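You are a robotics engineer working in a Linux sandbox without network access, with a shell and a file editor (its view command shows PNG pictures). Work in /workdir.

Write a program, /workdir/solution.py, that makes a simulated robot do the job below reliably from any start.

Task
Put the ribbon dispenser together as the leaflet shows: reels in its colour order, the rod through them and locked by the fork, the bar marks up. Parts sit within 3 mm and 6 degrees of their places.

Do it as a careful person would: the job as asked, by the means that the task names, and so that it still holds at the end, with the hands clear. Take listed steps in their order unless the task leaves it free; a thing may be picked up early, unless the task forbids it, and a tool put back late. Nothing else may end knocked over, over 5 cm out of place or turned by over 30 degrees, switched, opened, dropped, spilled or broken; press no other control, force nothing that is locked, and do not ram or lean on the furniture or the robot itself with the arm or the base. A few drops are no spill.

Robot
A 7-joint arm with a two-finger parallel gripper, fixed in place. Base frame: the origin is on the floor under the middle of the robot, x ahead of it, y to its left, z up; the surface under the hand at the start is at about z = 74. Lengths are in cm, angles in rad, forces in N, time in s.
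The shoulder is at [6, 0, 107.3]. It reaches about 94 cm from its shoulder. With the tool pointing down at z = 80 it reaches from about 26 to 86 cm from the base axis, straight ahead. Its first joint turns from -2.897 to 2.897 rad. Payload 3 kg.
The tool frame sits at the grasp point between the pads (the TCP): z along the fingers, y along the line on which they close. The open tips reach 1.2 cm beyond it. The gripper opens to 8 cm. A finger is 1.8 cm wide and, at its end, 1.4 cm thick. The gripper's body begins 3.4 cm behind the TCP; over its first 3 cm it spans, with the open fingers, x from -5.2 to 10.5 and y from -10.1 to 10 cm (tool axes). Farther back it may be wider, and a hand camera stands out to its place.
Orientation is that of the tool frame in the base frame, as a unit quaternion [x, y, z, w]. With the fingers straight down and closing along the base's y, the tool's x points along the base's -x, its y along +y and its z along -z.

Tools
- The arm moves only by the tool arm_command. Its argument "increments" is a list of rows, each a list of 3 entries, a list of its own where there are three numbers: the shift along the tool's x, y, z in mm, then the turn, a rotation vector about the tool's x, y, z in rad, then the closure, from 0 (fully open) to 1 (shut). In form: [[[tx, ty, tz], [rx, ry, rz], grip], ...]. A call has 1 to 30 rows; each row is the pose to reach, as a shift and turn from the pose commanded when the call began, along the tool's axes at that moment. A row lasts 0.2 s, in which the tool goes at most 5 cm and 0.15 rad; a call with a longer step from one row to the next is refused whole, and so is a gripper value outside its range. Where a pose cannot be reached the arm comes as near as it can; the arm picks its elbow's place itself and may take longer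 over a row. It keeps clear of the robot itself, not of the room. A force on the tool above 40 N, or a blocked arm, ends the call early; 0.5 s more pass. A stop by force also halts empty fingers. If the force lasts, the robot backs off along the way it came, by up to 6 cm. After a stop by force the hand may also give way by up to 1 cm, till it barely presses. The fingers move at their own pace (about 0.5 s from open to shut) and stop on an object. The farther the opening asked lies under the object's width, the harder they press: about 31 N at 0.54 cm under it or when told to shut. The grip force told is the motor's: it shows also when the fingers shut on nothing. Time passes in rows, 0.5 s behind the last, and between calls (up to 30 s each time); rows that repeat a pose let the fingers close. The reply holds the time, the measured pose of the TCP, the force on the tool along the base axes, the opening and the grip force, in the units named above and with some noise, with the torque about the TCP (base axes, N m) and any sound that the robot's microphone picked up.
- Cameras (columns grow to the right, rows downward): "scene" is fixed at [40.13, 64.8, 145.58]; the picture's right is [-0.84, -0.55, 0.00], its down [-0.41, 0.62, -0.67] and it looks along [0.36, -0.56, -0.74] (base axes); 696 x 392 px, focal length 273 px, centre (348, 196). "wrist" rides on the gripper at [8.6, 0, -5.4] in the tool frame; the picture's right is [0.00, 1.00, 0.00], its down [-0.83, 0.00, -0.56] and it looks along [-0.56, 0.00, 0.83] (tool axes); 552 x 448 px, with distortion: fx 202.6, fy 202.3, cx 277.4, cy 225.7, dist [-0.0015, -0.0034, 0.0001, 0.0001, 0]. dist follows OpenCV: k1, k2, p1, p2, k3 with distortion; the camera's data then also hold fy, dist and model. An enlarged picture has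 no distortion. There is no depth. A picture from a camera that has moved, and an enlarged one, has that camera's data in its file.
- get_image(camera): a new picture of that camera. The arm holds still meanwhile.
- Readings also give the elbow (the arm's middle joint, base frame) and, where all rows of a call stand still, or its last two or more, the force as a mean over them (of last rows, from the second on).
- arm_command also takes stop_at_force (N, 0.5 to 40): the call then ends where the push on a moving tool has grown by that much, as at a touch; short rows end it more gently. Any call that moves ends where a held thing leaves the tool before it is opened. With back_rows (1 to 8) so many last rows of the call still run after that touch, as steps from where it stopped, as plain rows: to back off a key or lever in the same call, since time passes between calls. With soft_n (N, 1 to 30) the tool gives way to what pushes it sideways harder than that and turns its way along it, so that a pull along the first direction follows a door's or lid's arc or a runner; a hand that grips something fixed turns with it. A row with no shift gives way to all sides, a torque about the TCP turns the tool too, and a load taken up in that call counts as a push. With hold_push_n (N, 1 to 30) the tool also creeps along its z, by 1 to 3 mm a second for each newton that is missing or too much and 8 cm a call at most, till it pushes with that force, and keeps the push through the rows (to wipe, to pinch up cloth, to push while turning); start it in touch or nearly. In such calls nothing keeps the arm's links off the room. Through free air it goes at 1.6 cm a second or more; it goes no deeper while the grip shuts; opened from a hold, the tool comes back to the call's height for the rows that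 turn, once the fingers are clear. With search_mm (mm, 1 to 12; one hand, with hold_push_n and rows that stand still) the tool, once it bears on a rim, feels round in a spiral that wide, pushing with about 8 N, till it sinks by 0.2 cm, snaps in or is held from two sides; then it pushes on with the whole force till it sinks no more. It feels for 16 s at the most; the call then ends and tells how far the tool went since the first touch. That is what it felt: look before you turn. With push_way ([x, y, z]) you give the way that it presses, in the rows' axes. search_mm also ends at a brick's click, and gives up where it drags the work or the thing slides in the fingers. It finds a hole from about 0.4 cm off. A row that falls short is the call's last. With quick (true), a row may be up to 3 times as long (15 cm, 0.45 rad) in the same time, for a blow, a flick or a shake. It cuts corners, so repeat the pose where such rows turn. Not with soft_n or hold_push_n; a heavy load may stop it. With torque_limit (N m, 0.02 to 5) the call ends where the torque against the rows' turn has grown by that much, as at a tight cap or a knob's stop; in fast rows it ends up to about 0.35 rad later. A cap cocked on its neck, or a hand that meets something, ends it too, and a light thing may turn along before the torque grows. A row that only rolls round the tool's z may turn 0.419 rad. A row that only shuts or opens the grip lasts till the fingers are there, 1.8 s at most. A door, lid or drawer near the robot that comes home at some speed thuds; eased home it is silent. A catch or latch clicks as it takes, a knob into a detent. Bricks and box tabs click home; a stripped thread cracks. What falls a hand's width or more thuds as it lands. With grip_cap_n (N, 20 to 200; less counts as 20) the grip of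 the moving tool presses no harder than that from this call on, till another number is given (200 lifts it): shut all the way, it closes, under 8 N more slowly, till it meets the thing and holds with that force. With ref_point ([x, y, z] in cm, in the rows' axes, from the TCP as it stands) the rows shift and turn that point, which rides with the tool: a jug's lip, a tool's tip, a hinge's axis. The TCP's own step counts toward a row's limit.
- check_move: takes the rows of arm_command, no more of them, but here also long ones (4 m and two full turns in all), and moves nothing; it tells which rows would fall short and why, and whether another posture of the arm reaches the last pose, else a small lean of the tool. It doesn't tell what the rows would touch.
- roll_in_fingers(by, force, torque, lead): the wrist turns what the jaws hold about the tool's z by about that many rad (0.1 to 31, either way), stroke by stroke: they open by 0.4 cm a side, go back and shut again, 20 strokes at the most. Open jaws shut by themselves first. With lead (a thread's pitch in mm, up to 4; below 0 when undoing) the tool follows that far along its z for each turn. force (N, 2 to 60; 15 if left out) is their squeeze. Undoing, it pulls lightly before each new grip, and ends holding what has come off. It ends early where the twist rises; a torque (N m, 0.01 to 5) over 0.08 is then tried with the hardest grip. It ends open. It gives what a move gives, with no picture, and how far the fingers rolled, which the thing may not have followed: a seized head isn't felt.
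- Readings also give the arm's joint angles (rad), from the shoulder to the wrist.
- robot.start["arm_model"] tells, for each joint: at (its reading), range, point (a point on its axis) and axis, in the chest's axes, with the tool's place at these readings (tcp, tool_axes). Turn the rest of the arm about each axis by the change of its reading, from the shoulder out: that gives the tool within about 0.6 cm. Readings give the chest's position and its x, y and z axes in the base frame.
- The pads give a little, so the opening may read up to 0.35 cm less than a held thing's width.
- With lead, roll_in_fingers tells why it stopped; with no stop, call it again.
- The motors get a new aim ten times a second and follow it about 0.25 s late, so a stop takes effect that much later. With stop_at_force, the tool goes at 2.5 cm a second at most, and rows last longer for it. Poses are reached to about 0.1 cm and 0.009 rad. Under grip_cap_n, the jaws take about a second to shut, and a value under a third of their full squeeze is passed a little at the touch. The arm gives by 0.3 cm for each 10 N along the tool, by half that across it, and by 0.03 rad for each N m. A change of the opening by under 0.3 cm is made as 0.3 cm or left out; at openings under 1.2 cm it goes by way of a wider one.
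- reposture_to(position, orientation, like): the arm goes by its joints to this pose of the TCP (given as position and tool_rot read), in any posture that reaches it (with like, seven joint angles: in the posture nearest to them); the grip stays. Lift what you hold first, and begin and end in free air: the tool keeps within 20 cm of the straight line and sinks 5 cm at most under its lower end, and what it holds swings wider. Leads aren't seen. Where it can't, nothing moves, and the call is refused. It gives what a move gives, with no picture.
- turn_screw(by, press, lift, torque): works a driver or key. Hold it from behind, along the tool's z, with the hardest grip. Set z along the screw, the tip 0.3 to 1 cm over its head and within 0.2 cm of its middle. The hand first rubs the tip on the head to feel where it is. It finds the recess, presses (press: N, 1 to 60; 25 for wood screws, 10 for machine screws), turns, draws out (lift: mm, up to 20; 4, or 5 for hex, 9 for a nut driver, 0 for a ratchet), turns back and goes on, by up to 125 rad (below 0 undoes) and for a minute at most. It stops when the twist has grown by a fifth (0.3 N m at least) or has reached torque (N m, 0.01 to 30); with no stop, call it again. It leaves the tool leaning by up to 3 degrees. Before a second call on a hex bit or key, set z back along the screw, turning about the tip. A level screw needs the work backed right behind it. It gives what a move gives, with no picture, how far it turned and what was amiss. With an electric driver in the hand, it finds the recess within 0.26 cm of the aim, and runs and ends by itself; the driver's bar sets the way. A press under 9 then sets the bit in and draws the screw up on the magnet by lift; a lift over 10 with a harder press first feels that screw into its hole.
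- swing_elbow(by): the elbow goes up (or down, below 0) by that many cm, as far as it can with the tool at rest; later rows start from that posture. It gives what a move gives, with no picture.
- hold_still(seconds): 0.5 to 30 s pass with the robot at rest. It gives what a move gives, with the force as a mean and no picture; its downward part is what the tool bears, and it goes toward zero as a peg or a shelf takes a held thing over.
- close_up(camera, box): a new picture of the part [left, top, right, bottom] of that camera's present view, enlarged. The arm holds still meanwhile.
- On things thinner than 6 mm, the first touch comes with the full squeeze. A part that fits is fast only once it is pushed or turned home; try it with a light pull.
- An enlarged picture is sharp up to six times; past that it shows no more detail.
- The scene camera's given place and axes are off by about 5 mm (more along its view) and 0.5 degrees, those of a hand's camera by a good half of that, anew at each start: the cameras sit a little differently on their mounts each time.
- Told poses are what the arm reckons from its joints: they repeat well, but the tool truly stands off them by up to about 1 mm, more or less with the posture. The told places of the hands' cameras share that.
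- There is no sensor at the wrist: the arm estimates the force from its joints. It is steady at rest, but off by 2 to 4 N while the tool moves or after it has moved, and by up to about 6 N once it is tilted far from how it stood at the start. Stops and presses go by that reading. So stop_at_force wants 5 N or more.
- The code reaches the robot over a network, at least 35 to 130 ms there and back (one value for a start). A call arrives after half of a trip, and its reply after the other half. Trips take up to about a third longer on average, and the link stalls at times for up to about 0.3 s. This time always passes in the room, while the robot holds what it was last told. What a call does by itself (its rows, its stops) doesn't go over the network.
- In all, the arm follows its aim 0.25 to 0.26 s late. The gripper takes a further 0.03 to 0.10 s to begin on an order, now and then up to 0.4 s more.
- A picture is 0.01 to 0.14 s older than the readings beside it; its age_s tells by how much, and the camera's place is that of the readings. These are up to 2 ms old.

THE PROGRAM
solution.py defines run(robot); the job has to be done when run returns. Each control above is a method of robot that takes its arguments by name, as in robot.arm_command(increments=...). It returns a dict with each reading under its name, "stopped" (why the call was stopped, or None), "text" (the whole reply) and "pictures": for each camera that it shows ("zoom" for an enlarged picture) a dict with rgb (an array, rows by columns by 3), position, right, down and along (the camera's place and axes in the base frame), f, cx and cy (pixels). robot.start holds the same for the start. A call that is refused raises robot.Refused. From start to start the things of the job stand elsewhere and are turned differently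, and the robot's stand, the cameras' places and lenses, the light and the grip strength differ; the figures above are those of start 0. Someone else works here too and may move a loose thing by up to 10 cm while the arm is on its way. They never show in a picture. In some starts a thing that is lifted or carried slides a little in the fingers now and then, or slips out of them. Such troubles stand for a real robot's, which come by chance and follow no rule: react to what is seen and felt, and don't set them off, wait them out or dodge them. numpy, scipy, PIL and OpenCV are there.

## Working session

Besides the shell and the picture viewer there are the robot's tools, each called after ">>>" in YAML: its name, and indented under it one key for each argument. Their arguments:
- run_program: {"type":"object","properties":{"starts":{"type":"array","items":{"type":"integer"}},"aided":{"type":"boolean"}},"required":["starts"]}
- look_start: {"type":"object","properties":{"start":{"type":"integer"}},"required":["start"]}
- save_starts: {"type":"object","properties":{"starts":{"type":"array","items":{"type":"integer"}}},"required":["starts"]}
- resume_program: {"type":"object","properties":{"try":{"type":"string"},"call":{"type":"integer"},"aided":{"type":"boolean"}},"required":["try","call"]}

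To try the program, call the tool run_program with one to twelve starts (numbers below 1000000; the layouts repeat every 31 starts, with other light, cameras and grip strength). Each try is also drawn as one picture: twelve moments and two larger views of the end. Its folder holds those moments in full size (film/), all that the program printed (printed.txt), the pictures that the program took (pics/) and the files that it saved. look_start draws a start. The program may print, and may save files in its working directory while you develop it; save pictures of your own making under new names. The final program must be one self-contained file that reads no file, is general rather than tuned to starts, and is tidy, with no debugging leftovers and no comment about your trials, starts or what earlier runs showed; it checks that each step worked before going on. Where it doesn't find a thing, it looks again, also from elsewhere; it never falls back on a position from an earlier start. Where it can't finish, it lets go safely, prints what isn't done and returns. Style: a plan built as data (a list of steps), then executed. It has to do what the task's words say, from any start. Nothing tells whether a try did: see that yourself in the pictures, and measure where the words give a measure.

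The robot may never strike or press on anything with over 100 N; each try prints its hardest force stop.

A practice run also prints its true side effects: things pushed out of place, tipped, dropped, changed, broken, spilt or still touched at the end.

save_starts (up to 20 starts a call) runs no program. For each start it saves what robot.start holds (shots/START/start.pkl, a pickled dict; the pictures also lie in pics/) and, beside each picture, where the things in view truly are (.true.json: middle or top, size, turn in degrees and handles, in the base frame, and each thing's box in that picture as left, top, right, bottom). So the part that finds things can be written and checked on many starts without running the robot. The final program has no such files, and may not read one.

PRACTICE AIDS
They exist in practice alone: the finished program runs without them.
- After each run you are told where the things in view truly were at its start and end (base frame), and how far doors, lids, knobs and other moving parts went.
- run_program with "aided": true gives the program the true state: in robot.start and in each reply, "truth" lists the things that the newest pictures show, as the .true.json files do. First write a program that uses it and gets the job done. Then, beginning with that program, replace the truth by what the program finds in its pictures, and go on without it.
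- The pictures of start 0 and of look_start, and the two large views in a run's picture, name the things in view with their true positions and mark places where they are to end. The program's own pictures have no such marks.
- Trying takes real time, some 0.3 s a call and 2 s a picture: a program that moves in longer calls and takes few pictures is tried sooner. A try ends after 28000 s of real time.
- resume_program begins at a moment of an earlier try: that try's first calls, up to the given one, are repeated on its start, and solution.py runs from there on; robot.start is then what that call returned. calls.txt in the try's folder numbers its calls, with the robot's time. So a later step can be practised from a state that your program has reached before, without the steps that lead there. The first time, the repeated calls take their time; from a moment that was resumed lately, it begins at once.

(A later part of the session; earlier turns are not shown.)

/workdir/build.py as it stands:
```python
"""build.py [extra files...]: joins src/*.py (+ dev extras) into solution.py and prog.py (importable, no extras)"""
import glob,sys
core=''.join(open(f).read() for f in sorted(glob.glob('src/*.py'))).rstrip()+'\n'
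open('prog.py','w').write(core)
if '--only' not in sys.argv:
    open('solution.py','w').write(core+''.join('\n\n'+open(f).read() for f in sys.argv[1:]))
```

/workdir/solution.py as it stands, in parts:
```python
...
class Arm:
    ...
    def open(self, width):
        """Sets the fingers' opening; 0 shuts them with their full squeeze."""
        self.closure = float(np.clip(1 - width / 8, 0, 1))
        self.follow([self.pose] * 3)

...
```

```bash
cd /workdir; cmp solution.py final_candidate_040.py && echo unchanged; ls runs/040_start29 runs/040_start29/film; grep -n -i "stop" runs/040_start29/calls.txt | head -20; head -5 runs/040_start29/calls.txt | cut -c1-250
cat > /tmp/chk040.py <<'E'
import numpy as np
# dispenser (x,y,yaw); reels; dividers; rod; fork; bar  (x,y,z,yaw), copied from the run's reply
E={
20:((60.8,4.7,-112),[(64.1,10.1,78.1,69),(62.8,6.9,78.0,68),(61.6,3.7,78.1,-112),(60.3,0.6,78.1,68),(59.1,-2.6,78.0,68)],[(63.4,8.5,77.4,68),(62.1,5.3,77.4,68),(60.9,2.2,77.4,68),(59.7,-1.0,77.4,-112)],(61.3,3.2,78.0,-112),(65.0,12.5,79.6,68),(56.4,5.8,76.1,68)),
21:((50.4,13.1,-11),[(44.6,15.4,78,169),(47.9,14.7,78,169),(51.3,14.0,78,169),(54.7,13.4,78.1,169),(58.0,12.7,78,169)],[(46.2,15.0,77.4,-11),(49.5,14.4,77.4,169),(53.0,13.7,77.4,-11),(56.3,13.0,77.4,169)],(51.8,13.9,78,-11),(42.1,15.9,79.6,169),(50.2,8.5,76.1,169)),
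22:((62.6,9.1,152),[(67.5,5.3,78,152),(64.6,6.8,78,-28),(61.5,8.4,78,-28),(58.5,10.0,78,-28),(55.5,11.6,78,152)],[(66.1,6.0,77.4,153),(63.1,7.6,77.4,-28),(60.0,9.2,77.4,-28),(57.0,10.8,77.4,-28)],(61.0,8.7,78,152),(69.8,4.1,79.6,-27),(64.1,13.4,76.1,152)),
23:((55.3,4.1,43),[(50.1,0.7,78,43),(52.5,3.0,78,-137),(55.0,5.3,78,-137),(57.5,7.7,78,43),(60.0,10.0,78,43)],[(51.3,1.8,77.4,43),(53.8,4.1,77.4,-136),(56.3,6.5,77.4,43),(58.8,8.8,77.4,43)],(55.5,5.7,78,43),(48.1,-1.2,79.6,43),(58.9,1.3,76.1,43)),
24:((41.3,41.4,84),[(39.5,35.4,78,84),(39.9,38.8,78,84),(40.3,42.2,78.1,-96),(40.6,45.6,78,-96),(41.0,49.0,78,84)],[(39.7,37.1,77.4,84),(40.1,40.5,77.4,-97),(40.4,43.9,77.4,-96),(40.9,47.2,77.4,84)],(40.4,42.7,78,84),(39.2,32.8,79.6,84),(45.8,41.5,76.1,83)),
25:((56.7,3.2,-121),[(60.9,8.1,78,-121),(59.1,5.1,78,-121),(57.4,2.1,78.1,-121),(55.6,-0.8,78,-121),(53.9,-3.7,78,59)],[(59.9,6.5,77.4,59),(58.3,3.6,77.4,59),(56.5,0.7,77.4,59),(54.8,-2.2,77.4,59)],(57.1,1.6,78,-121),(62.2,10.2,79.6,-121),(52.6,5.1,76.1,-121)),
26:((55.1,13.7,65),[(51.5,8.5,78,-115),(52.9,11.7,78.1,65),(54.4,14.8,78.1,-115),(55.8,17.9,78.1,65),(57.2,20.9,78,65)],[(52.2,10.1,77.4,65),(53.7,13.2,77.4,-115),(55.1,16.3,77.4,65),(56.5,19.3,77.4,65)],(54.6,15.3,78,65),(50.4,6.3,79.6,65),(59.4,12.4,76.1,65)),
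27:((45.7,49.4,-126),[(50.2,53.8,78,-126),(48.2,51.0,78.1,-126),(46.3,48.3,78,54),(44.2,45.5,78,-126),(42.3,42.8,78,54)],[(49.2,52.4,77.4,-126),(47.3,49.6,77.4,-126),(45.2,46.9,77.4,54),(43.2,44.1,77.4,54)],(45.9,47.8,78,-126),(51.8,55.8,79.6,53),(41.7,51.6,76.1,54)),
28:((50.9,3.8,-23),[(45.6,7.3,78,157),(48.7,5.9,78,-23),(51.9,4.5,78,157),(54.9,3.3,78,157),(58.1,1.9,78,-23)],[(47.2,6.6,77.4,-24),(50.4,5.3,77.4,157),(53.4,4.0,77.4,156),(56.6,2.5,77.4,156)],(52.4,4.3,78,-23),(43.2,8.2,79.6,-23),(49.6,-0.5,76.1,-23)),
29:((54.6,2.8,-104),[(57.2,8.5,78,-104),(56.3,5.2,78,-104),(55.5,2.0,78,76),(54.7,-1.3,78,76),(53.8,-4.7,78,76)],[(56.8,6.9,77.4,-104),(55.9,3.6,77.4,76),(55.1,0.3,77.4,-104),(54.3,-3.0,77.4,75)],(55.4,1.4,78,-104),(57.9,11.1,79.6,-104),(50.1,3.4,76.1,-104)),
30:((38.4,47.5,160),[(43.9,44.3,78,-20),(40.6,45.5,78,-20),(37.5,46.6,78.1,-20),(34.2,47.9,78,-20),(31.1,49.0,78,-20)],[(42.2,44.9,77.4,160),(39.0,46.0,77.4,-20),(35.9,47.2,77.4,160),(32.7,48.4,77.4,160)],(36.9,46.8,78,160),(46.3,43.4,79.6,161),(39.4,51.9,76.1,-20)),
}
import sys; sys.path.insert(0,'/workdir')
import prog
seats=[(x,0,78.0) for x in prog.REEL_PLACES]+[(x,0,77.4) for x in prog.DIVIDER_PLACES]+[(0.5,0,78.0),(-9.4,0,79.6),(0,prog.PEG_Y,76.1)]
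for s,(D,re,di,*rest) in E.items():
    a=np.radians(D[2]); R=np.array([[np.cos(a),-np.sin(a)],[np.sin(a),np.cos(a)]]); o=np.array(D[:2])+R@(0.7,1.1)
    P=re+di+rest
    e=[np.linalg.norm(np.r_[R.T@(np.array(p[:2])-o),p[2]]-q) for p,q in zip(P,seats)]
    t=max(abs((p[3]-D[2]+90)%180-90) for p in P)
    print(s,'reels %.2f dividers %.2f rod %.2f fork %.2f bar %.2f  turn %d'%(max(e[:5]),max(e[5:9]),*e[9:],t))
E
python3 /tmp/chk040.py
```

```text
unchanged
runs/040_start29:
calls.txt
film
film.png
pics
printed.txt
solution.py

runs/040_start29/film:
00_0s.png
01_35s.png
02_90s.png
03_118s.png
04_153s.png
05_194s.png
06_262s.png
07_330s.png
08_412s.png
09_515s.png
10_638s.png
11_775s.png
1 1.9 s arm_command
2 2.0 s get_image
3 4.7 s arm_command
4 4.8 s get_image
5 7.5 s reposture_to
20 reels 0.19 dividers 0.15 rod 0.07 fork 0.17 bar 0.07  turn 1
21 reels 0.12 dividers 0.13 rod 0.05 fork 0.07 bar 0.06  turn 0
22 reels 0.15 dividers 0.15 rod 0.03 fork 0.07 bar 0.01  turn 1
23 reels 0.10 dividers 0.12 rod 0.08 fork 0.19 bar 0.02  turn 1
24 reels 0.10 dividers 0.12 rod 0.07 fork 0.12 bar 0.13  turn 1
25 reels 0.26 dividers 0.20 rod 0.08 fork 0.13 bar 0.22  turn 0
26 reels 0.14 dividers 0.13 rod 0.05 fork 0.03 bar 0.08  turn 0
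27 reels 0.17 dividers 0.13 rod 0.02 fork 0.10 bar 0.13  turn 1
28 reels 0.22 dividers 0.19 rod 0.06 fork 0.12 bar 0.22  turn 1
29 reels 0.15 dividers 0.12 rod 0.04 fork 0.18 bar 0.19  turn 1
30 reels 0.20 dividers 0.16 rod 0.08 fork 0.14 bar 0.14  turn 1
```

View /workdir/runs/040_start29/film.png

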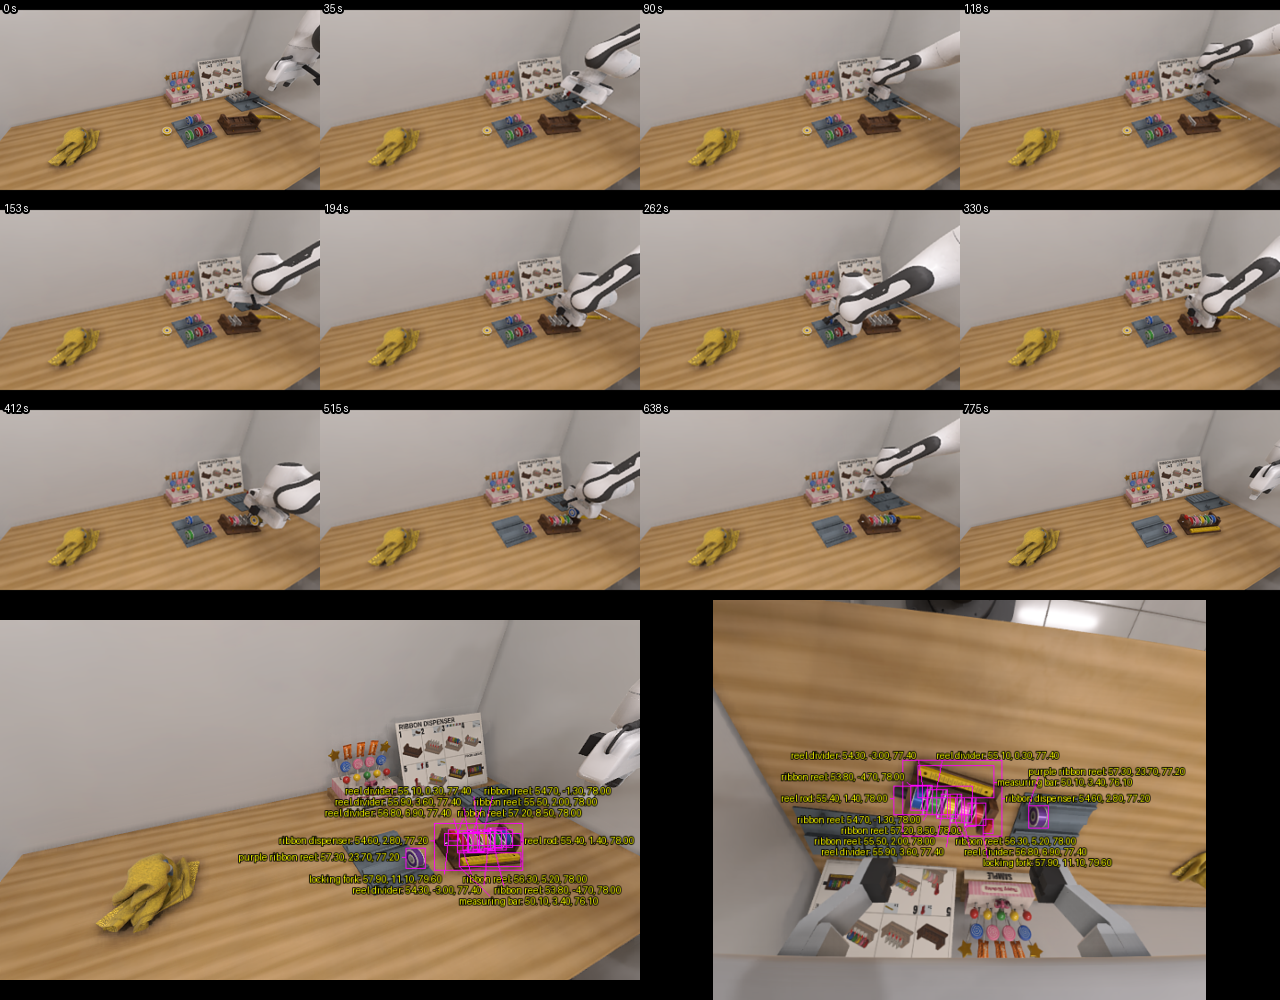

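```bash
cd /workdir; ls runs/040_start29/pics | tail -8; python3 - <<'E'
import glob,cv2,numpy as np
T=[]
for s in range(20,31):
    z=sorted(glob.glob(f'runs/040_start{s}/pics/*zoom*.png'),key=lambda p:int(p.split('/')[-1].split('_')[0]))
    im=cv2.resize(cv2.imread(z[-2]),(440,357),interpolation=cv2.INTER_AREA); cv2.putText(im,str(s),(6,26),0,0.9,(255,255,255),2); T.append(im)
T.append(np.zeros_like(T[0]))
cv2.imwrite('/tmp/a.png',np.vstack([np.hstack(T[i:i+4]) for i in (0,4,8)]))
E
awk '{if(NR>1){d=$2-p}; p=$2; print $1,$2,$4,d}' runs/040_start29/calls.txt | wc -l; cat runs/040_start29/printed.txt
```

```text
462_zoom.json
462_zoom.png
465_zoom.json
465_zoom.png
475_zoom.json
475_zoom.png
476_zoom.json
476_zoom.png
433
Done.
```

View /tmp/a.png

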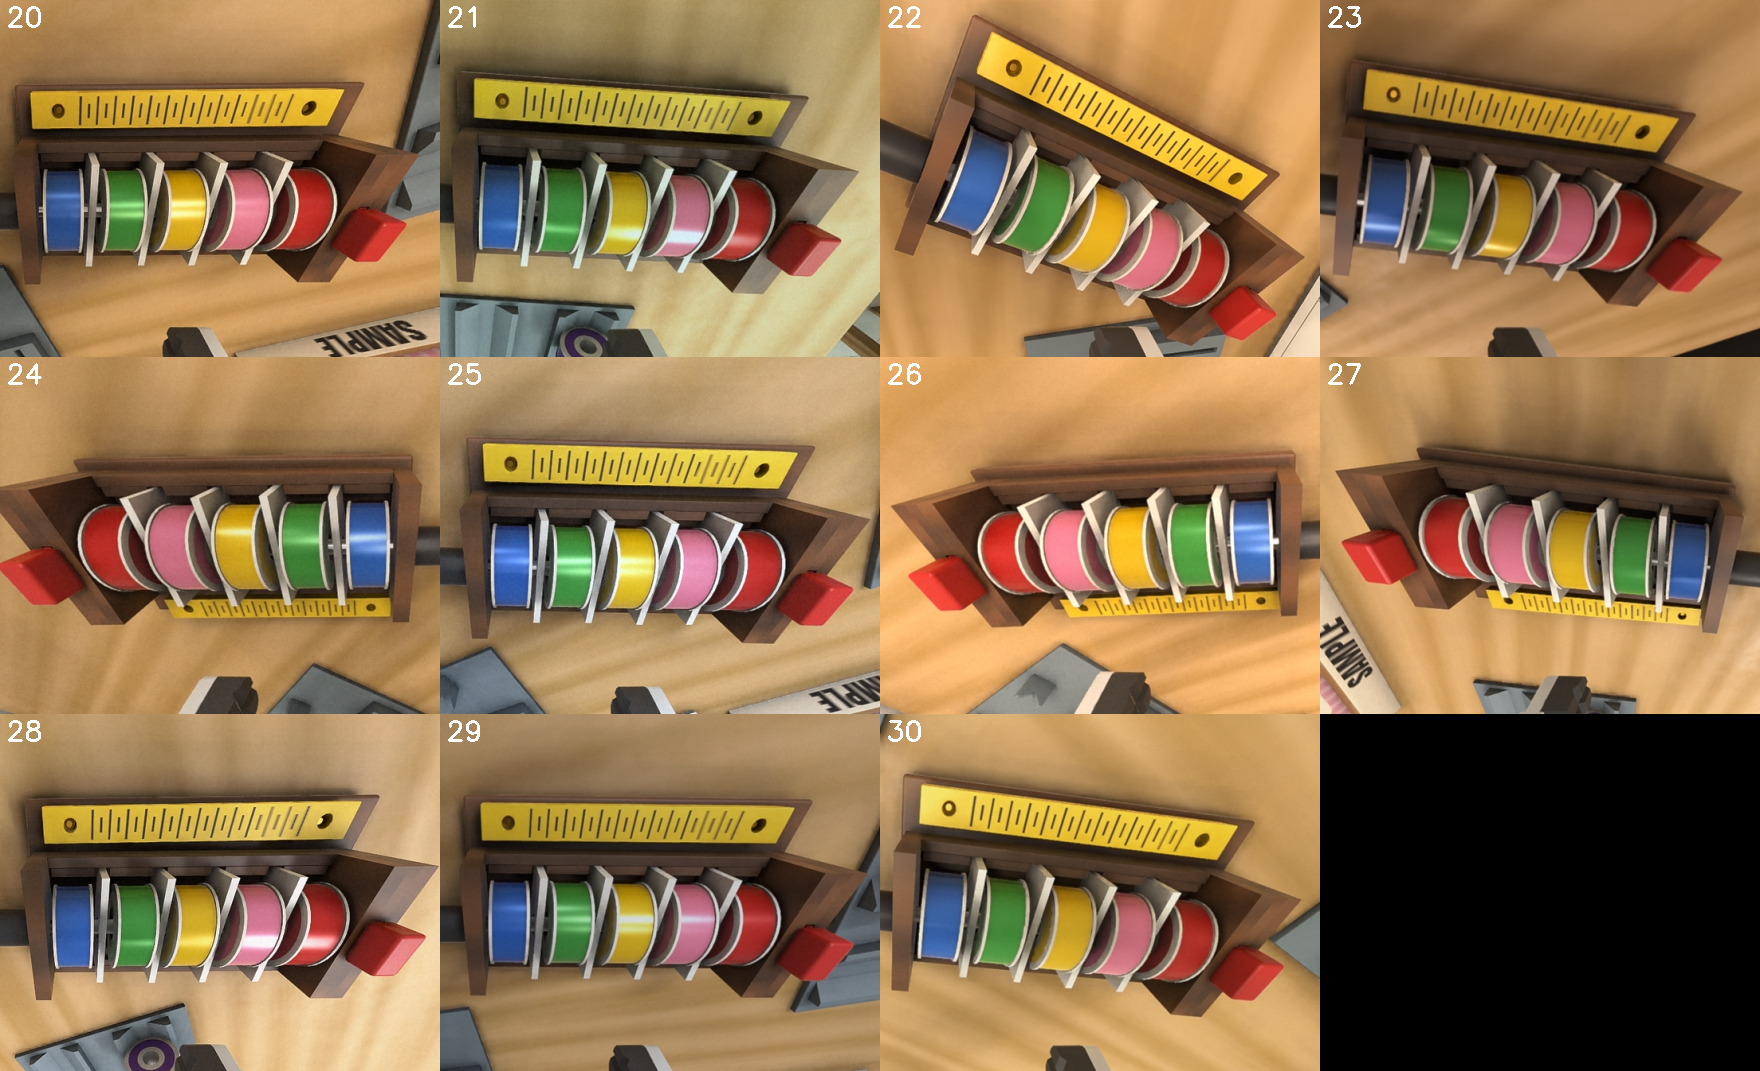

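```bash
cd /workdir; python3 - <<'E'
import glob,cv2,numpy as np
T=[]
for s in range(20,31):
    z=sorted(glob.glob(f'runs/040_start{s}/pics/*zoom*.png'),key=lambda p:int(p.split('/')[-1].split('_')[0]))
    def white(p):
        h=cv2.cvtColor(cv2.imread(p),cv2.COLOR_BGR2HSV); return np.mean((h[...,1]<70)&(h[...,2]>110))
    im=cv2.resize(cv2.imread(max(z[4:6],key=white)),(330,268),interpolation=cv2.INTER_AREA); cv2.putText(im,str(s),(6,26),0,0.9,(0,0,255),2); T.append(im)
T.append(np.zeros_like(T[0]))
cv2.imwrite('/tmp/a.png',np.vstack([np.hstack(T[i:i+4]) for i in (0,4,8)]))
E
python3 build.py hook.py
```

```text
(no output)
```

View /tmp/a.png

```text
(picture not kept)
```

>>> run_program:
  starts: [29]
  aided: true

```text
start 29: the program ran to its end; ended at 826 s after 453 calls; force stops 0; side effects: none; picture: runs/041_start29/film.png
truly, at the start (base frame, cm): ribbon dispenser middle [54.6, 2.8, 77.2], turned -104.0 degrees; ribbon reel middle [57.2, 29.5, 77.2], turned -90.0 degrees; ribbon reel middle [66.8, 23.7, 77.2], turned -90.0 degrees; ribbon reel middle [65.3, 44.6, 75.1], turned 69.0 degrees; ribbon reel middle [57.2, 35.3, 77.2], turned -90.0 degrees; ribbon reel middle [66.8, 29.5, 77.2], turned -90.0 degrees; reel divider middle [76.1, -14.8, 76.8], turned -93.0 degrees; reel divider middle [75.9, -18.3, 76.8], turned -93.0 degrees; reel divider middle [75.7, -21.8, 76.8], turned -93.0 degrees; reel divider middle [75.5, -25.3, 76.8], turned -93.0 degrees; reel rod middle [57.8, -30.5, 75.2], turned 10.0 degrees; locking fork middle [75.3, -29.8, 77.4], turned -93.0 degrees; measuring bar middle [53.6, -20.4, 74.7], turned -115.0 degrees; purple ribbon reel middle [57.2, 23.7, 77.2], turned -90.0 degrees; reel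 tray middle [62.0, 29.5, 74.8], turned -90.0 degrees
truly, at the end (base frame, cm): ribbon dispenser middle [54.6, 3.3, 77.2], turned -104.0 degrees; ribbon reel middle [57.1, 9.0, 78.0], turned 76.0 degrees; ribbon reel middle [56.3, 5.8, 78.1], turned 76.0 degrees; ribbon reel middle [55.5, 2.5, 78.1], turned 76.0 degrees; ribbon reel middle [54.7, -0.8, 78.0], turned 76.0 degrees; ribbon reel middle [53.9, -4.1, 78.0], turned 76.0 degrees; reel divider middle [56.7, 7.4, 77.4], turned -104.0 degrees; reel divider middle [55.9, 4.0, 77.4], turned 76.0 degrees; reel divider middle [55.1, 0.9, 77.4], turned 76.0 degrees; reel divider middle [54.3, -2.5, 77.4], turned -104.0 degrees; reel rod middle [55.3, 1.9, 78.0], turned -104.0 degrees; locking fork middle [57.7, 11.6, 79.6], turned 76.0 degrees; measuring bar middle [50.1, 3.9, 76.1], turned -104.0 degrees; purple ribbon reel middle [57.3, 23.7, 77.2], turned -90.0 degrees
fit the rod: the dispenser had to be found anew
fit the fork: the fork is caught
Done.
END div 0.02, div 0.09, div 0.12, div 0.05, red 0.05, pin 0.10, yel 0.10, gre 0.08, blu 0.09, rod 0.11, for 0.07, bar 0.12
calls 451 pictures 126 robot s 826 real s 755
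```

```bash
cd /workdir; python3 build.py; cmp solution.py runs/040_start29/solution.py && echo "restored = tested"; python3 - <<'E'
L=[l.split() for l in open('runs/040_start29/calls.txt')]
p=0; out=[]
for n,t,_,name,*r in L:
    out.append('%s:%s%.1f'%(n,{'arm_command':'a','get_image':'I','close_up':'Z','reposture_to':'R'}.get(name,name),float(t)-p) if name not in('get_image','close_up') else {'get_image':'I','close_up':'Z'}[name]); p=float(t)
print(' '.join(out))
E
grep -n "stopped\|!!" runs/041_start29/log.txt | cut -c1-60,110-200 | head -20; grep -n "INSTALL\|CENTRE" runs/041_start29/log.txt | awk '{printf "%s %s %s; ",$2,$5,$6}'
```

```text
restored = tested
1:a1.9 I 3:a2.7 I 5:R2.7 I 7:R1.7 I 9:R8.2 I 11:R3.7 I 13:R5.9 Z 15:R3.4 Z 17:R3.8 Z 19:R2.1 Z 21:R35.0 I Z 24:R4.0 I 26:R2.9 I 28:a3.1 29:R2.3 Z 31:a1.1 32:a3.2 33:a1.6 34:a1.2 35:a2.8 36:R2.2 I 38:a2.0 Z 40:a1.0 41:a3.0 42:a1.3 43:a1.8 44:R1.9 I 46:R2.9 I 48:R4.2 I 50:R2.9 I 52:a3.4 53:R2.5 Z 55:a1.0 56:a3.0 57:a1.4 58:a1.4 59:a2.7 60:R3.4 61:R3.2 I 63:a2.7 Z 65:a1.0 66:a2.9 67:a1.4 68:a1.9 69:R2.5 I 71:R2.8 I 73:R3.1 74:R1.6 I 76:R2.9 I 78:a2.7 79:R3.8 Z 81:a1.0 82:a3.2 83:a1.6 84:a1.4 85:a2.8 86:R1.6 87:R1.8 I 89:a2.4 Z 91:a1.1 92:a1.7 93:a4.1 94:a1.4 95:a1.7 96:a2.0 I 98:R2.9 I 100:R3.4 101:R1.7 I 103:R2.9 I 105:a2.7 106:R3.8 Z 108:a1.1 109:a3.1 110:a1.6 111:a1.4 112:a2.8 113:R2.6 114:R2.6 I 116:a2.9 Z 118:a1.2 119:a3.2 120:a1.3 121:a1.8 122:R1.6 I 124:R2.9 I 126:R4.2 I 128:R3.6 I 130:a3.1 131:R4.6 Z 133:a1.0 134:a3.2 135:a1.4 136:a1.3 137:a2.8 138:a1.3 139:R1.3 140:a1.2 I 142:a1.5 Z 144:a1.0 145:a5.6 146:a1.4 147:a1.7 148:R2.5 149:a1.3 I 151:R2.9 I 153:a3.6 I 155:R2.9 I 157:a3.6 158:R3.9 Z 160:a1.0 161:a3.2 162:a1.4 163:a1.2 164:a2.7 165:R2.4 166:a1.5 I 168:a2.0 Z 170:a1.0 171:a5.6 172:a1.2 173:a1.7 174:a1.4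 175:a1.4 I 177:R2.9 I 179:R2.9 180:R1.6 I 182:R2.9 I 184:a4.9 185:R1.8 186:R1.9 187:R1.7 Z 189:a1.0 190:a3.0 191:a1.4 192:a1.2 193:a2.7 194:a1.7 195:R2.0 196:R2.0 197:R2.1 198:a1.4 199:a3.5 200:a1.4 201:a1.8 202:a1.3 203:R3.0 204:a1.2 205:a1.3 I 207:R2.9 I 209:a4.1 210:R1.8 Z 212:a1.1 213:a3.1 214:a1.8 215:a1.4 216:a2.8 217:R4.4 218:a1.6 I 220:a2.1 Z 222:a1.0 223:a5.6 224:a1.4 225:a1.7 226:R1.8 227:a1.4 I 229:R2.9 I 231:R3.8 I 233:R3.6 I 235:a3.2 236:R4.6 Z 238:a1.0 239:a3.2 240:a1.4 241:a1.4 242:a2.7 243:a1.3 244:R3.0 245:R2.9 246:a1.2 I 248:a2.1 Z 250:a1.0 251:a5.5 252:a1.4 253:a1.8 254:R1.6 255:a1.4 I 257:R2.9 I 259:R3.7 I 261:R2.8 I 263:a3.4 264:a2.2 Z 266:a1.0 267:a3.2 268:a1.4 269:a1.4 270:a2.7 271:R4.8 272:a1.6 I 274:a2.3 Z 276:a1.0 277:a6.0 278:a1.4 279:a1.8 280:R2.0 281:a1.4 I 283:R2.8 I 285:R3.8 I 287:R2.5 I 289:a3.9 290:R3.7 Z 292:a1.1 293:a3.0 294:a1.4 295:a2.7 296:R4.1 I 298:a4.5 Z 300:a1.0 301:a6.6 302:a1.3 303:a1.4 304:a1.8 305:R1.6 306:a1.6 I 308:R3.0 I 310:R4.7 311:a1.6 I 313:a3.7 314:a5.1 315:a3.3 316:R2.0 317:a1.6 I 319:R3.1 I 321:R5.8 322:R2.0 I 324:R2.9 325:a1.6 I 327:a5.7 328:R2.1 329:a1.6 Z 331:a1.0 332:a3.2 333:a1.4 334:a2.8 335:R1.7 336:R1.7 I 338:a1.7 Z 340:a1.0 341:a3.8 342:a1.4 343:a1.8 344:a1.6 345:a1.6 I 347:R2.9 I 349:R4.0 I 351:R3.7 I 353:a5.0 354:R1.8 Z 356:a1.0 357:a3.2 358:a1.4 359:a2.7 360:a1.4 361:R1.7 362:R1.5 363:a1.2 I 365:a2.1 Z 367:a1.0 368:a1.4 369:a1.4 370:a1.7 371:R2.6 372:a1.7 I 374:R3.0 I 376:R4.8 Z Z 379:a1.3 Z Z 382:a1.7 383:R2.8 Z 385:a1.0 386:a3.2 387:a1.4 388:a1.3 389:a1.2 390:a1.2 391:a1.8 392:R2.9 393:a1.4 Z Z 396:a1.3 Z Z 399:a1.5 400:R3.0 Z 402:a1.0 403:a3.4 404:a1.3 405:a1.2 406:a1.0 407:a1.3 408:a1.8 409:R3.0 410:a1.3 Z Z 413:a1.3 Z Z 416:a1.3 Z Z 419:a1.6 420:R3.0 Z 422:a1.0 423:a3.2 424:a1.5 425:a1.4 426:a0.7 427:a1.4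 428:a1.8 429:R2.9 430:a1.4 Z Z 433:R2.2
17:  41   104      stopped: stopped in row 6: the force on tanded pos [56.82, 6.87, 80.69] [1.0, -0.6, 3.3]
19:  42   108      stopped: stopped in row 3: it sank and beed pose i [56.7, 6.8, 78.89] [-1.3, -0.1, 0.7]
33:  67   151      stopped: stopped in row 6: the force on tanded pos [56.09, 3.73, 80.69] [-2.4, 0.2, 1.4]
35:  68   156      stopped: stopped in row 3: it sank and beed pose i [55.92, 3.73, 78.93] [-1.2, 2.5, 0.4]
61: 120   245      stopped: stopped in row 6: the force on tanded pos [54.38, -2.99, 80.68] [-1.3, -0.5, 4.0]
63: 121   250      stopped: stopped in row 3: it sank and beed pose i [54.21, -3.02, 78.9] [-0.1, 0.0, 1.5]
98: 201   396      stopped: stopped in row 13: the force on manded po [38.71, 37.9, 76.78] [0.6, 2.4, 3.8]
150: 321   615 !! check_dispenser the dispenser had to be fo
173: 371   710      stopped: stopped in row 5: the force on manded pos [57.98, 11.73, 82.54] [2.8, -0.1, 3.4]
174: 372   711      stopped: stopped in row 3: the force on manded pos [57.98, 11.71, 82.38] [0.5, 1.1, 0.9]
175: 374   714 !! _take the fork is caught
23 divider 1; 44 divider 1; 48 divider 2; 70 divider 2; 74 divider 3; 96 divider 3; 100 divider 4; 123 divider 4; 127 red reel; 149 red reel; 154 pink reel; 175 pink reel; 180 yellow reel; 203 yellow reel; 227 yellow reel; 232 green reel; 255 green reel; 260 blue reel; 283 blue reel; 288 rod ; 308 rod ; 321 rod ; 331 rod ; 336 fork ; 359 fork ; 374 fork ; 379 bar ; 401 bar ; 406 red reel; 409 pink reel; 422 pink reel; 426 yellow reel; 440 yellow reel; 444 green reel; 447 blue reel; 
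```

```bash
cd /workdir; sed -n '/^class Arm/,$p' src/40_arm.py
```

```text
class Arm:
    """Moves the tool, and keeps its newest readings."""

    def __init__(self, robot, world):
        self.robot, self.world, self.chain = robot, world, Chain(robot.start)
        self.closure = float(np.clip(1 - robot.start["grip_width"] / 8, 0, 1))
        self.refused = []    # postures to which the robot would not go
        self.random = np.random.default_rng(0)
        self._note(robot.start)

    def _note(self, reply):
        """Takes in the readings; False if the call was stopped."""
        world, self.reply, self.opening = self.world, reply, reply["grip_width"]
        self.joints = np.array(reply["joint angles"])
        self.pose = make_pose(reply["position"], Rotation.from_quat(reply["tool_rot"]).as_matrix())
        if world.held and (self.opening < 0.15 or "left the tool" in str(reply["stopped"])):
            lost = world.lose(self.pose)
            self.open(self.opening + 1)
            raise Trouble(f"the {lost.name} has slipped out of the fingers")
        return not reply["stopped"]

    def line(self, *poses, speed=20.0, **options):
        """Goes straight from pose to pose, easing in and out; False if it is stopped."""
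        way, last = [], self.pose
        for pose in poses:
            distance, angle = apart(last, pose)
            count = int(1.57 * max(distance / (0.2 * speed), angle / 7.5)) + 1
            step = step_between(last, pose)
            way += [nudged(last, step * np.sin(np.pi / 2 * (k + 1) / count) ** 2)
                    for k in range(count)]
            last = pose
        return self.follow(way + [last], **options)

    def follow(self, way, **options):
        for first in range(0, len(way), 30):
            part, rows = way[first:first + 30], []
            for pose in part:
                step = step_between(np.eye(4), inverse(self.pose) @ pose)
                rows.append([(10 * step[:3]).tolist(), step[3:].tolist(), self.closure])
            if not self._note(self.robot.arm_command(increments=rows, **options)):
                return False
        return True

    def feel(self, goal, force=7.0, care=(0.0, 0.8)):
        """Goes slowly to a pose; False if it meets something on the way.

        It goes slowest while its distance from the goal lies in the range of care."""
        (distance, angle), step = apart(self.pose, goal), step_between(self.pose, goal)
        left, way = distance + angle / 10, []
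        while left > 0:
            left = max(left - (0.2 if care[0] <= left < care[1] + 0.5 else 0.5), 0)
            way.append(nudged(self.pose, step * (1 - left / (distance + angle / 10))))
        return self.follow(way, stop_at_force=force)

    def feel_round(self, way):
        """Rubs what the hand holds round a rim till it sinks in, and pushes it on that way."""
        self.follow([self.pose] * 3, hold_push_n=8, search_mm=4,
                    push_way=(way @ self.pose[:3, :3]).tolist())

    def open(self, width):
        """Sets the fingers' opening; 0 shuts them with their full squeeze."""
        self.closure = float(np.clip(1 - width / 8, 0, 1))
        self.follow([self.pose] * 3)

    def shut_on(self, width):
        """Shuts the fingers on a thing of about this width; a wide one is met gently."""
        if width > 2:
            self.open(width - 0.3)
        self.open(0)

    def room(self, tool, joints):
        """The least room that the arm, the hand and its load have in this posture."""
        return min(self.hand_room(tool), self.arm_room(joints))

    def hand_room(self, tool):
        world = self.world
        room = world.hand_gap(tool, self.opening)
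        return min(room, world.thing_gap(world.held, tool @ world.grip)) if world.held else room

    def arm_room(self, joints, skip=()):
        return self.world.gap(*self.chain.probes(joints), (self.world["column"], *skip))

    def posture(self, *poses, skip=()):
        """A posture at the first pose from which the arm can go on to the others, or None."""
        for joints in self.chain.postures(poses[0]):
            way = self._track(joints, poses[0], poses[1:], 6.0)
            if way is not None and self._is_allowed(joints) and all(
                    self.arm_room(angles, skip) > 0.3 for _, angles in [(poses[0], joints)] + way):
                return joints
        return None

    def _is_allowed(self, joints):
        return all(np.abs(joints - other).max() > 0.12 for other in self.refused)

    def _track(self, joints, start, poses, spacing=2.0):
        """The poses and postures along straight lines, or None where the arm can't follow."""
        way = []
        for pose in list(along_path([start, *poses], spacing))[1:]:
            joints = self.chain.solve(pose, joints)
            if joints is None:
                return None
            way.append((pose, joints))
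        return way

    def travel(self, goal, joints=None):
        """Takes the tool through free air to a pose, by a way that keeps clear of everything."""
        joints = self.posture(goal) if joints is None else joints
        if joints is None:
            raise Trouble("a pose is out of reach")
        need = min(1.5, self.room(self.pose, self.joints), self.room(goal, joints)) - 0.2
        distance, angle = apart(self.pose, goal)
        way = self._track(self.joints, self.pose, [goal]) if distance < 25 and angle < 30 else None
        if way is not None and np.abs((way or [(goal, joints)])[-1][1] - joints).max() < 0.35 \
                and all(self.room(*point) > need for point in way):
            arrived = self.line(goal)
        else:
            arrived = self._swing(goal, joints, need)
        if not arrived:
            raise Trouble(f"the arm was stopped on its way: {self.reply['stopped']}")

    def _swing(self, goal, joints, need):
        """Rises and draws back as far as needed, swings by the joints, and comes down."""
        def detour(pose, lift, pull):
            inward = unit((self.world.hub - pose[:3, 3]) * (1, 1, 0))
            poses = [raised(pose, lift), shift(*(pull * inward)) @ raised(pose, lift)]
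            return [each for each, length in zip(poses, (lift, pull)) if length > 0.1]

        top = max(self.pose[2, 3], goal[2, 3])
        choices = itertools.product((0, 3, 7, 12, 20), (0, 8, 18), (0, 8, 18))
        for lift, pull, push in sorted(choices, key=lambda c: 3 * c[0] + c[1] + c[2]):
            leaving = detour(self.pose, max(lift, min(top - self.pose[2, 3], 2 * lift)), pull)
            coming = detour(goal, max(lift, min(top - goal[2, 3], 2 * lift)), push)
            out = self._track(self.joints, self.pose, leaving)
            back = self._track(joints, goal, coming)
            if out is None or back is None:
                continue
            start, end = (out or [(self.pose, self.joints)])[-1], (back or [(goal, joints)])[-1]
            if self._can_swing(start[1], end[1], need) \
                    and all(self.room(*point) > need for point in out + back):
                return ((not leaving or self.line(*leaving)) and self._reposture(*end)
                        and (not coming or self.line(*coming[-2::-1], goal)))
        for share, spread in itertools.product((0.5, 0.2, 0.8), np.linspace(0.1, 0.5, 40)):
            via = self.joints + share * (joints - self.joints) + self.random.normal(0, spread, 7)
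            via = via.clip(self.chain.low, self.chain.high)
            if self._can_swing(self.joints, via, need) and self._can_swing(via, joints, need):
                return (self._reposture(self.chain.links(via)[2], via)
                        and self._reposture(goal, joints))
        raise Trouble("there is no clear way to a pose")

    def _can_swing(self, start, end, need):
        """Whether there is room all along the way from one posture to another."""
        count = int(np.abs((end - start) * (4, 4, 2, 4, 2, 2, 1)).max() / 0.15) + 2
        arc = list(np.linspace(start, end, count))
        return all(map(self._is_allowed, arc[3:])) and all(
            self.room(self.chain.links(angles)[2], angles) > need
            for angles in arc[count // 2::-3] + arc[count // 2::3] + arc)

    def _reposture(self, goal, joints, stride=1.0):
        """Goes to a posture in strides, and in shorter ones if the robot refuses one."""
        count = int(np.abs((joints - self.joints) * (1, 1, 1, 1, 1, 1, 0.3)).max() / stride) + 1
        for angles in np.linspace(self.joints, joints, count + 1)[1:]:
            pose = goal if np.allclose(angles, joints) else self.chain.links(angles)[2]
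            try:
                reply = self.robot.reposture_to(
                    position=pose[:3, 3].tolist(), like=angles.tolist(),
                    orientation=Rotation.from_matrix(pose[:3, :3]).as_quat().tolist())
            except self.robot.Refused as refusal:
                if stride > 0.2:
                    return self._reposture(goal, joints, 0.4 * stride)
                self.refused = [angles, *self.refused[:3]]
                raise Trouble(f"a move was refused: {refusal}") from refusal
            if not self._note(reply):
                return False
        return True
```

```bash
cd /workdir; cat > solution.py <<'E'
def run(robot):
    print({k: robot.start.get(k) for k in ("time_s", "stopped", "position", "ft_force", "grip_width")})
E
```

```text
(no output)
```

>>> resume_program:
  try: "040_start29"
  call: 93

```text
start 29: the program ran to its end; ended at 193 s after 0 calls; force stops 0; side effects: rd divider2 is still touched; picture: runs/042_start29/film.png
truly, at the start (base frame, cm): ribbon dispenser middle [54.6, 2.8, 77.2], turned -104.0 degrees; ribbon reel middle [57.2, 29.5, 77.2], turned -90.0 degrees; ribbon reel middle [66.8, 23.7, 77.2], turned -90.0 degrees; ribbon reel middle [65.3, 44.6, 75.1], turned 69.0 degrees; ribbon reel middle [57.2, 35.3, 77.2], turned -90.0 degrees; ribbon reel middle [66.8, 29.5, 77.2], turned -90.0 degrees; reel divider middle [76.1, -14.8, 76.8], turned -93.0 degrees; reel divider middle [75.9, -18.3, 76.8], turned -93.0 degrees; reel divider middle [75.7, -21.8, 76.8], turned -93.0 degrees; reel divider middle [75.5, -25.3, 76.8], turned -93.0 degrees; reel rod middle [57.8, -30.5, 75.2], turned 10.0 degrees; locking fork middle [75.3, -29.8, 77.4], turned -93.0 degrees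; measuring bar middle [53.6, -20.4, 74.7], turned -115.0 degrees; purple ribbon reel middle [57.2, 23.7, 77.2], turned -90.0 degrees; reel tray middle [62.0, 29.5, 74.8], turned -90.0 degrees
truly, at the end (base frame, cm): ribbon dispenser middle [54.6, 2.8, 77.2], turned -104.0 degrees; ribbon reel middle [57.2, 29.5, 77.2], turned -90.0 degrees; ribbon reel middle [66.8, 23.7, 77.2], turned -90.0 degrees; ribbon reel middle [65.3, 44.6, 75.1], turned 69.0 degrees; ribbon reel middle [57.2, 35.3, 77.2], turned -90.0 degrees; ribbon reel middle [66.8, 29.5, 77.2], turned -90.0 degrees; reel divider middle [56.8, 6.9, 77.4], turned -104.0 degrees; reel divider middle [55.9, 3.6, 77.4], turned 75.0 degrees; reel divider middle [55.1, 0.4, 77.4], turned -105.0 degrees; reel rod middle [57.8, -30.5, 75.2], turned 10.0 degrees; measuring bar middle [53.6, -20.4, 74.7], turned -115.0 degrees; purple ribbon reel middle [57.2, 23.7, 77.2], turned -90.0 degrees; reel tray middle [62.0, 29.5, 74.8], turned -90.0 degrees; parts board middle [71.3, -25.0, 75.6], turned -93.0 degrees; dispenser leaflet middle [93.1, -15.3, 87.3], turned -91.0 degrees; sample bouquet middle [92.5, 20.5, 85.1], turned -90.0 degrees
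{'time_s': 192.8, 'stopped': 'stopped in row 3: it sank and bears again, or is held from two sides; the commanded pose is now the measured one', 'position': [55.05, 0.36, 78.93], 'ft_force': [-1.2, -0.8, 1.9], 'grip_width': 6.62}
```

>>> resume_program:
  try: "040_start29"
  call: 389

```text
start 29: the program ran to its end; ended at 719 s after 0 calls; force stops 1, the hardest at 40 N; side effects: rd reel pink is still touched; picture: runs/043_start29/film.png
truly, at the start (base frame, cm): ribbon dispenser middle [54.6, 2.8, 77.2], turned -104.0 degrees; ribbon reel middle [57.2, 29.5, 77.2], turned -90.0 degrees; ribbon reel middle [66.8, 23.7, 77.2], turned -90.0 degrees; ribbon reel middle [65.3, 44.6, 75.1], turned 69.0 degrees; ribbon reel middle [57.2, 35.3, 77.2], turned -90.0 degrees; ribbon reel middle [66.8, 29.5, 77.2], turned -90.0 degrees; reel divider middle [76.1, -14.8, 76.8], turned -93.0 degrees; reel divider middle [75.9, -18.3, 76.8], turned -93.0 degrees; reel divider middle [75.7, -21.8, 76.8], turned -93.0 degrees; reel divider middle [75.5, -25.3, 76.8], turned -93.0 degrees; reel rod middle [57.8, -30.5, 75.2], turned 10.0 degrees; locking fork middle [75.3, -29.8, 77.4], turned -93.0 degrees; measuring bar middle [53.6, -20.4, 74.7], turned -115.0 degrees; purple ribbon reel middle [57.2, 23.7, 77.2], turned -90.0 degrees; reel tray middle [62.0, 29.5, 74.8], turned -90.0 degrees
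truly, at the end (base frame, cm): ribbon dispenser middle [54.6, 2.8, 77.2], turned -104.0 degrees; ribbon reel middle [57.2, 8.5, 78.0], turned -104.0 degrees; ribbon reel middle [56.3, 5.2, 78.0], turned -104.0 degrees; ribbon reel middle [55.6, 2.3, 78.0], turned 75.0 degrees; ribbon reel middle [54.7, -1.3, 78.0], turned 76.0 degrees; ribbon reel middle [53.8, -4.8, 78.0], turned 76.0 degrees; reel divider middle [56.8, 6.9, 77.4], turned -104.0 degrees; reel divider middle [55.9, 3.6, 77.4], turned 76.0 degrees; reel divider middle [55.1, 0.3, 77.4], turned -104.0 degrees; reel divider middle [54.3, -3.0, 77.4], turned 75.0 degrees; reel rod middle [55.4, 1.4, 78.0], turned -104.0 degrees; locking fork middle [57.9, 11.1, 79.6], turned -104.0 degrees; measuring bar middle [50.1, 3.4, 76.1], turned -104.0 degrees; purple ribbon reel middle [57.3, 23.7, 77.2], turned -90.0 degrees; reel tray middle [62.2, 29.5, 74.8], turned -90.0 degrees; sample bouquet middle [92.5, 20.5, 85.1], turned -90.0 degrees
{'time_s': 719.3, 'stopped': None, 'position': [56.32, 5.26, 78.58], 'ft_force': [0.4, 2.3, 0.3], 'grip_width': 5.08}
```

```bash
cd /workdir; cp final_candidate_040.py solution.py; cmp solution.py runs/040_start29/solution.py && echo "restored = tested"
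```

```text
restored = tested
```

```bash
cd /workdir; cat > solution.py <<'E'
def run(robot):
    print({k: robot.start.get(k) for k in ("time_s", "stopped", "position", "ft_force", "grip_width")})
E
```

```text
(no output)
```

>>> resume_program:
  try: "040_start29"
  call: 199

```text
start 29: the program ran to its end; ended at 379 s after 0 calls; force stops 0; side effects: rd reel yellow is still touched; picture: runs/044_start29/film.png
truly, at the start (base frame, cm): ribbon dispenser middle [54.6, 2.8, 77.2], turned -104.0 degrees; ribbon reel middle [57.2, 29.5, 77.2], turned -90.0 degrees; ribbon reel middle [66.8, 23.7, 77.2], turned -90.0 degrees; ribbon reel middle [65.3, 44.6, 75.1], turned 69.0 degrees; ribbon reel middle [57.2, 35.3, 77.2], turned -90.0 degrees; ribbon reel middle [66.8, 29.5, 77.2], turned -90.0 degrees; reel divider middle [76.1, -14.8, 76.8], turned -93.0 degrees; reel divider middle [75.9, -18.3, 76.8], turned -93.0 degrees; reel divider middle [75.7, -21.8, 76.8], turned -93.0 degrees; reel divider middle [75.5, -25.3, 76.8], turned -93.0 degrees; reel rod middle [57.8, -30.5, 75.2], turned 10.0 degrees; locking fork middle [75.3, -29.8, 77.4], turned -93.0 degrees; measuring bar middle [53.6, -20.4, 74.7], turned -115.0 degrees; purple ribbon reel middle [57.2, 23.7, 77.2], turned -90.0 degrees; reel tray middle [62.0, 29.5, 74.8], turned -90.0 degrees
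truly, at the end (base frame, cm): ribbon dispenser middle [54.6, 2.8, 77.2], turned -104.0 degrees; ribbon reel middle [38.2, 38.2, 76.6], turned -30.0 degrees; ribbon reel middle [57.3, 35.3, 77.2], turned -90.0 degrees; ribbon reel middle [66.9, 29.5, 77.2], turned -90.0 degrees; reel divider middle [54.3, -3.0, 77.4], turned 75.0 degrees; reel rod middle [57.8, -30.5, 75.2], turned 10.0 degrees; measuring bar middle [53.6, -20.4, 74.7], turned -115.0 degrees; reel tray middle [62.1, 29.5, 74.8], turned -90.0 degrees
{'time_s': 378.6, 'stopped': "stopped in row 15: the force on the tool changed by as much as was asked; the commanded pose now lies on the row's line, as far along as the tool got", 'position': [38.66, 37.92, 76.73], 'ft_force': [-0.3, 0.4, 2.4], 'grip_width': 5.11}
```

>>> resume_program:
  try: "040_start29"
  call: 277

```text
start 29: the program ran to its end; ended at 522 s after 0 calls; force stops 1, the hardest at 40 N; side effects: rd reel blue is still touched; picture: runs/045_start29/film.png
truly, at the start (base frame, cm): ribbon dispenser middle [54.6, 2.8, 77.2], turned -104.0 degrees; ribbon reel middle [57.2, 29.5, 77.2], turned -90.0 degrees; ribbon reel middle [66.8, 23.7, 77.2], turned -90.0 degrees; ribbon reel middle [65.3, 44.6, 75.1], turned 69.0 degrees; ribbon reel middle [57.2, 35.3, 77.2], turned -90.0 degrees; ribbon reel middle [66.8, 29.5, 77.2], turned -90.0 degrees; reel divider middle [76.1, -14.8, 76.8], turned -93.0 degrees; reel divider middle [75.9, -18.3, 76.8], turned -93.0 degrees; reel divider middle [75.7, -21.8, 76.8], turned -93.0 degrees; reel divider middle [75.5, -25.3, 76.8], turned -93.0 degrees; reel rod middle [57.8, -30.5, 75.2], turned 10.0 degrees; locking fork middle [75.3, -29.8, 77.4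], turned -93.0 degrees; measuring bar middle [53.6, -20.4, 74.7], turned -115.0 degrees; purple ribbon reel middle [57.2, 23.7, 77.2], turned -90.0 degrees; reel tray middle [62.0, 29.5, 74.8], turned -90.0 degrees
truly, at the end (base frame, cm): ribbon dispenser middle [54.6, 2.8, 77.2], turned -104.0 degrees; ribbon reel middle [57.2, 8.5, 78.0], turned -104.0 degrees; ribbon reel middle [56.3, 5.2, 78.0], turned -104.0 degrees; ribbon reel middle [55.5, 1.9, 78.0], turned 76.0 degrees; ribbon reel middle [54.7, -1.3, 78.0], turned 76.0 degrees; ribbon reel middle [53.8, -4.7, 78.0], turned 76.0 degrees; reel divider middle [56.8, 6.9, 77.4], turned -104.0 degrees; reel divider middle [55.9, 3.6, 77.4], turned 75.0 degrees; reel divider middle [55.1, 0.3, 77.4], turned -104.0 degrees; reel divider middle [54.3, -3.0, 77.4], turned 75.0 degrees; reel rod middle [57.8, -30.5, 75.2], turned 10.0 degrees; locking fork middle [75.3, -29.8, 77.4], turned -93.0 degrees; measuring bar middle [53.6, -20.4, 74.7], turned -115.0 degrees; parts board middle [71.3, -25.0, 75.6], turned -93.0 degrees; purple ribbon reel middle [57.3, 23.7, 77.2], turned -90.0 degrees; reel tray middle [62.2, 29.5, 74.8], turned -90.0 degrees
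{'time_s': 521.6, 'stopped': 'stopped in row 25: the force on the tool passed its limit at 40 N (the readings are from after the stop); the commanded pose is now the measured one', 'position': [53.84, -4.66, 78.62], 'ft_force': [-0.4, 1.0, 2.9], 'grip_width': 5.08}
```

>>> resume_program:
  try: "040_start29"
  call: 314

```text
start 29: the program ran to its end; ended at 596 s after 0 calls; force stops 1, the hardest at 40 N; side effects: rd rod is still touched; picture: runs/046_start29/film.png
truly, at the start (base frame, cm): ribbon dispenser middle [54.6, 2.8, 77.2], turned -104.0 degrees; ribbon reel middle [57.2, 29.5, 77.2], turned -90.0 degrees; ribbon reel middle [66.8, 23.7, 77.2], turned -90.0 degrees; ribbon reel middle [65.3, 44.6, 75.1], turned 69.0 degrees; ribbon reel middle [57.2, 35.3, 77.2], turned -90.0 degrees; ribbon reel middle [66.8, 29.5, 77.2], turned -90.0 degrees; reel divider middle [76.1, -14.8, 76.8], turned -93.0 degrees; reel divider middle [75.9, -18.3, 76.8], turned -93.0 degrees; reel divider middle [75.7, -21.8, 76.8], turned -93.0 degrees; reel divider middle [75.5, -25.3, 76.8], turned -93.0 degrees; reel rod middle [57.8, -30.5, 75.2], turned 10.0 degrees; locking fork middle [75.3, -29.8, 77.4], turned -93.0 degrees; measuring bar middle [53.6, -20.4, 74.7], turned -115.0 degrees; purple ribbon reel middle [57.2, 23.7, 77.2], turned -90.0 degrees; reel tray middle [62.0, 29.5, 74.8], turned -90.0 degrees
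truly, at the end (base frame, cm): ribbon dispenser middle [54.6, 2.8, 77.2], turned -104.0 degrees; ribbon reel middle [57.2, 8.5, 78.0], turned -104.0 degrees; ribbon reel middle [56.5, 5.7, 78.0], turned -104.0 degrees; ribbon reel middle [55.6, 2.3, 78.0], turned 75.0 degrees; ribbon reel middle [54.7, -1.3, 78.0], turned 76.0 degrees; ribbon reel middle [53.8, -4.8, 78.0], turned 76.0 degrees; reel divider middle [56.8, 6.9, 77.4], turned -104.0 degrees; reel divider middle [55.9, 3.6, 77.4], turned 76.0 degrees; reel divider middle [55.1, 0.3, 77.4], turned -104.0 degrees; reel divider middle [54.3, -3.0, 77.4], turned 75.0 degrees; reel rod middle [55.4, 1.4, 78.0], turned -104.0 degrees; locking fork middle [75.3, -29.8, 77.4], turned -93.0 degrees; measuring bar middle [53.6, -20.4, 74.7], turned -115.0 degrees; parts board middle [71.3, -25.0, 75.6], turned -93.0 degrees; purple ribbon reel middle [57.3, 23.7, 77.2], turned -90.0 degrees; dispenser leaflet middle [93.1, -15.3, 87.3], turned -91.0 degrees
{'time_s': 596.1, 'stopped': "stopped in row 23: the force on the tool changed by as much as was asked; the commanded pose now lies on the row's line, as far along as the tool got", 'position': [52.32, -10.84, 77.99], 'ft_force': [-0.8, -1.6, -0.5], 'grip_width': 0.0}
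```

```bash
cd /workdir; cp final_candidate_040.py solution.py; cmp solution.py runs/040_start29/solution.py && echo "restored = tested"
```

```text
restored = tested
```

```bash
cd /workdir; cmp solution.py runs/040_start29/solution.py && echo "same as tested"; grep -n -i -E "start [0-9]|trial run|earlier run|debug|TODO|truth|pickle|np\.load|imread|imwrite" solution.py | head; grep -c "print(" solution.py
```

```text
same as tested
3
```

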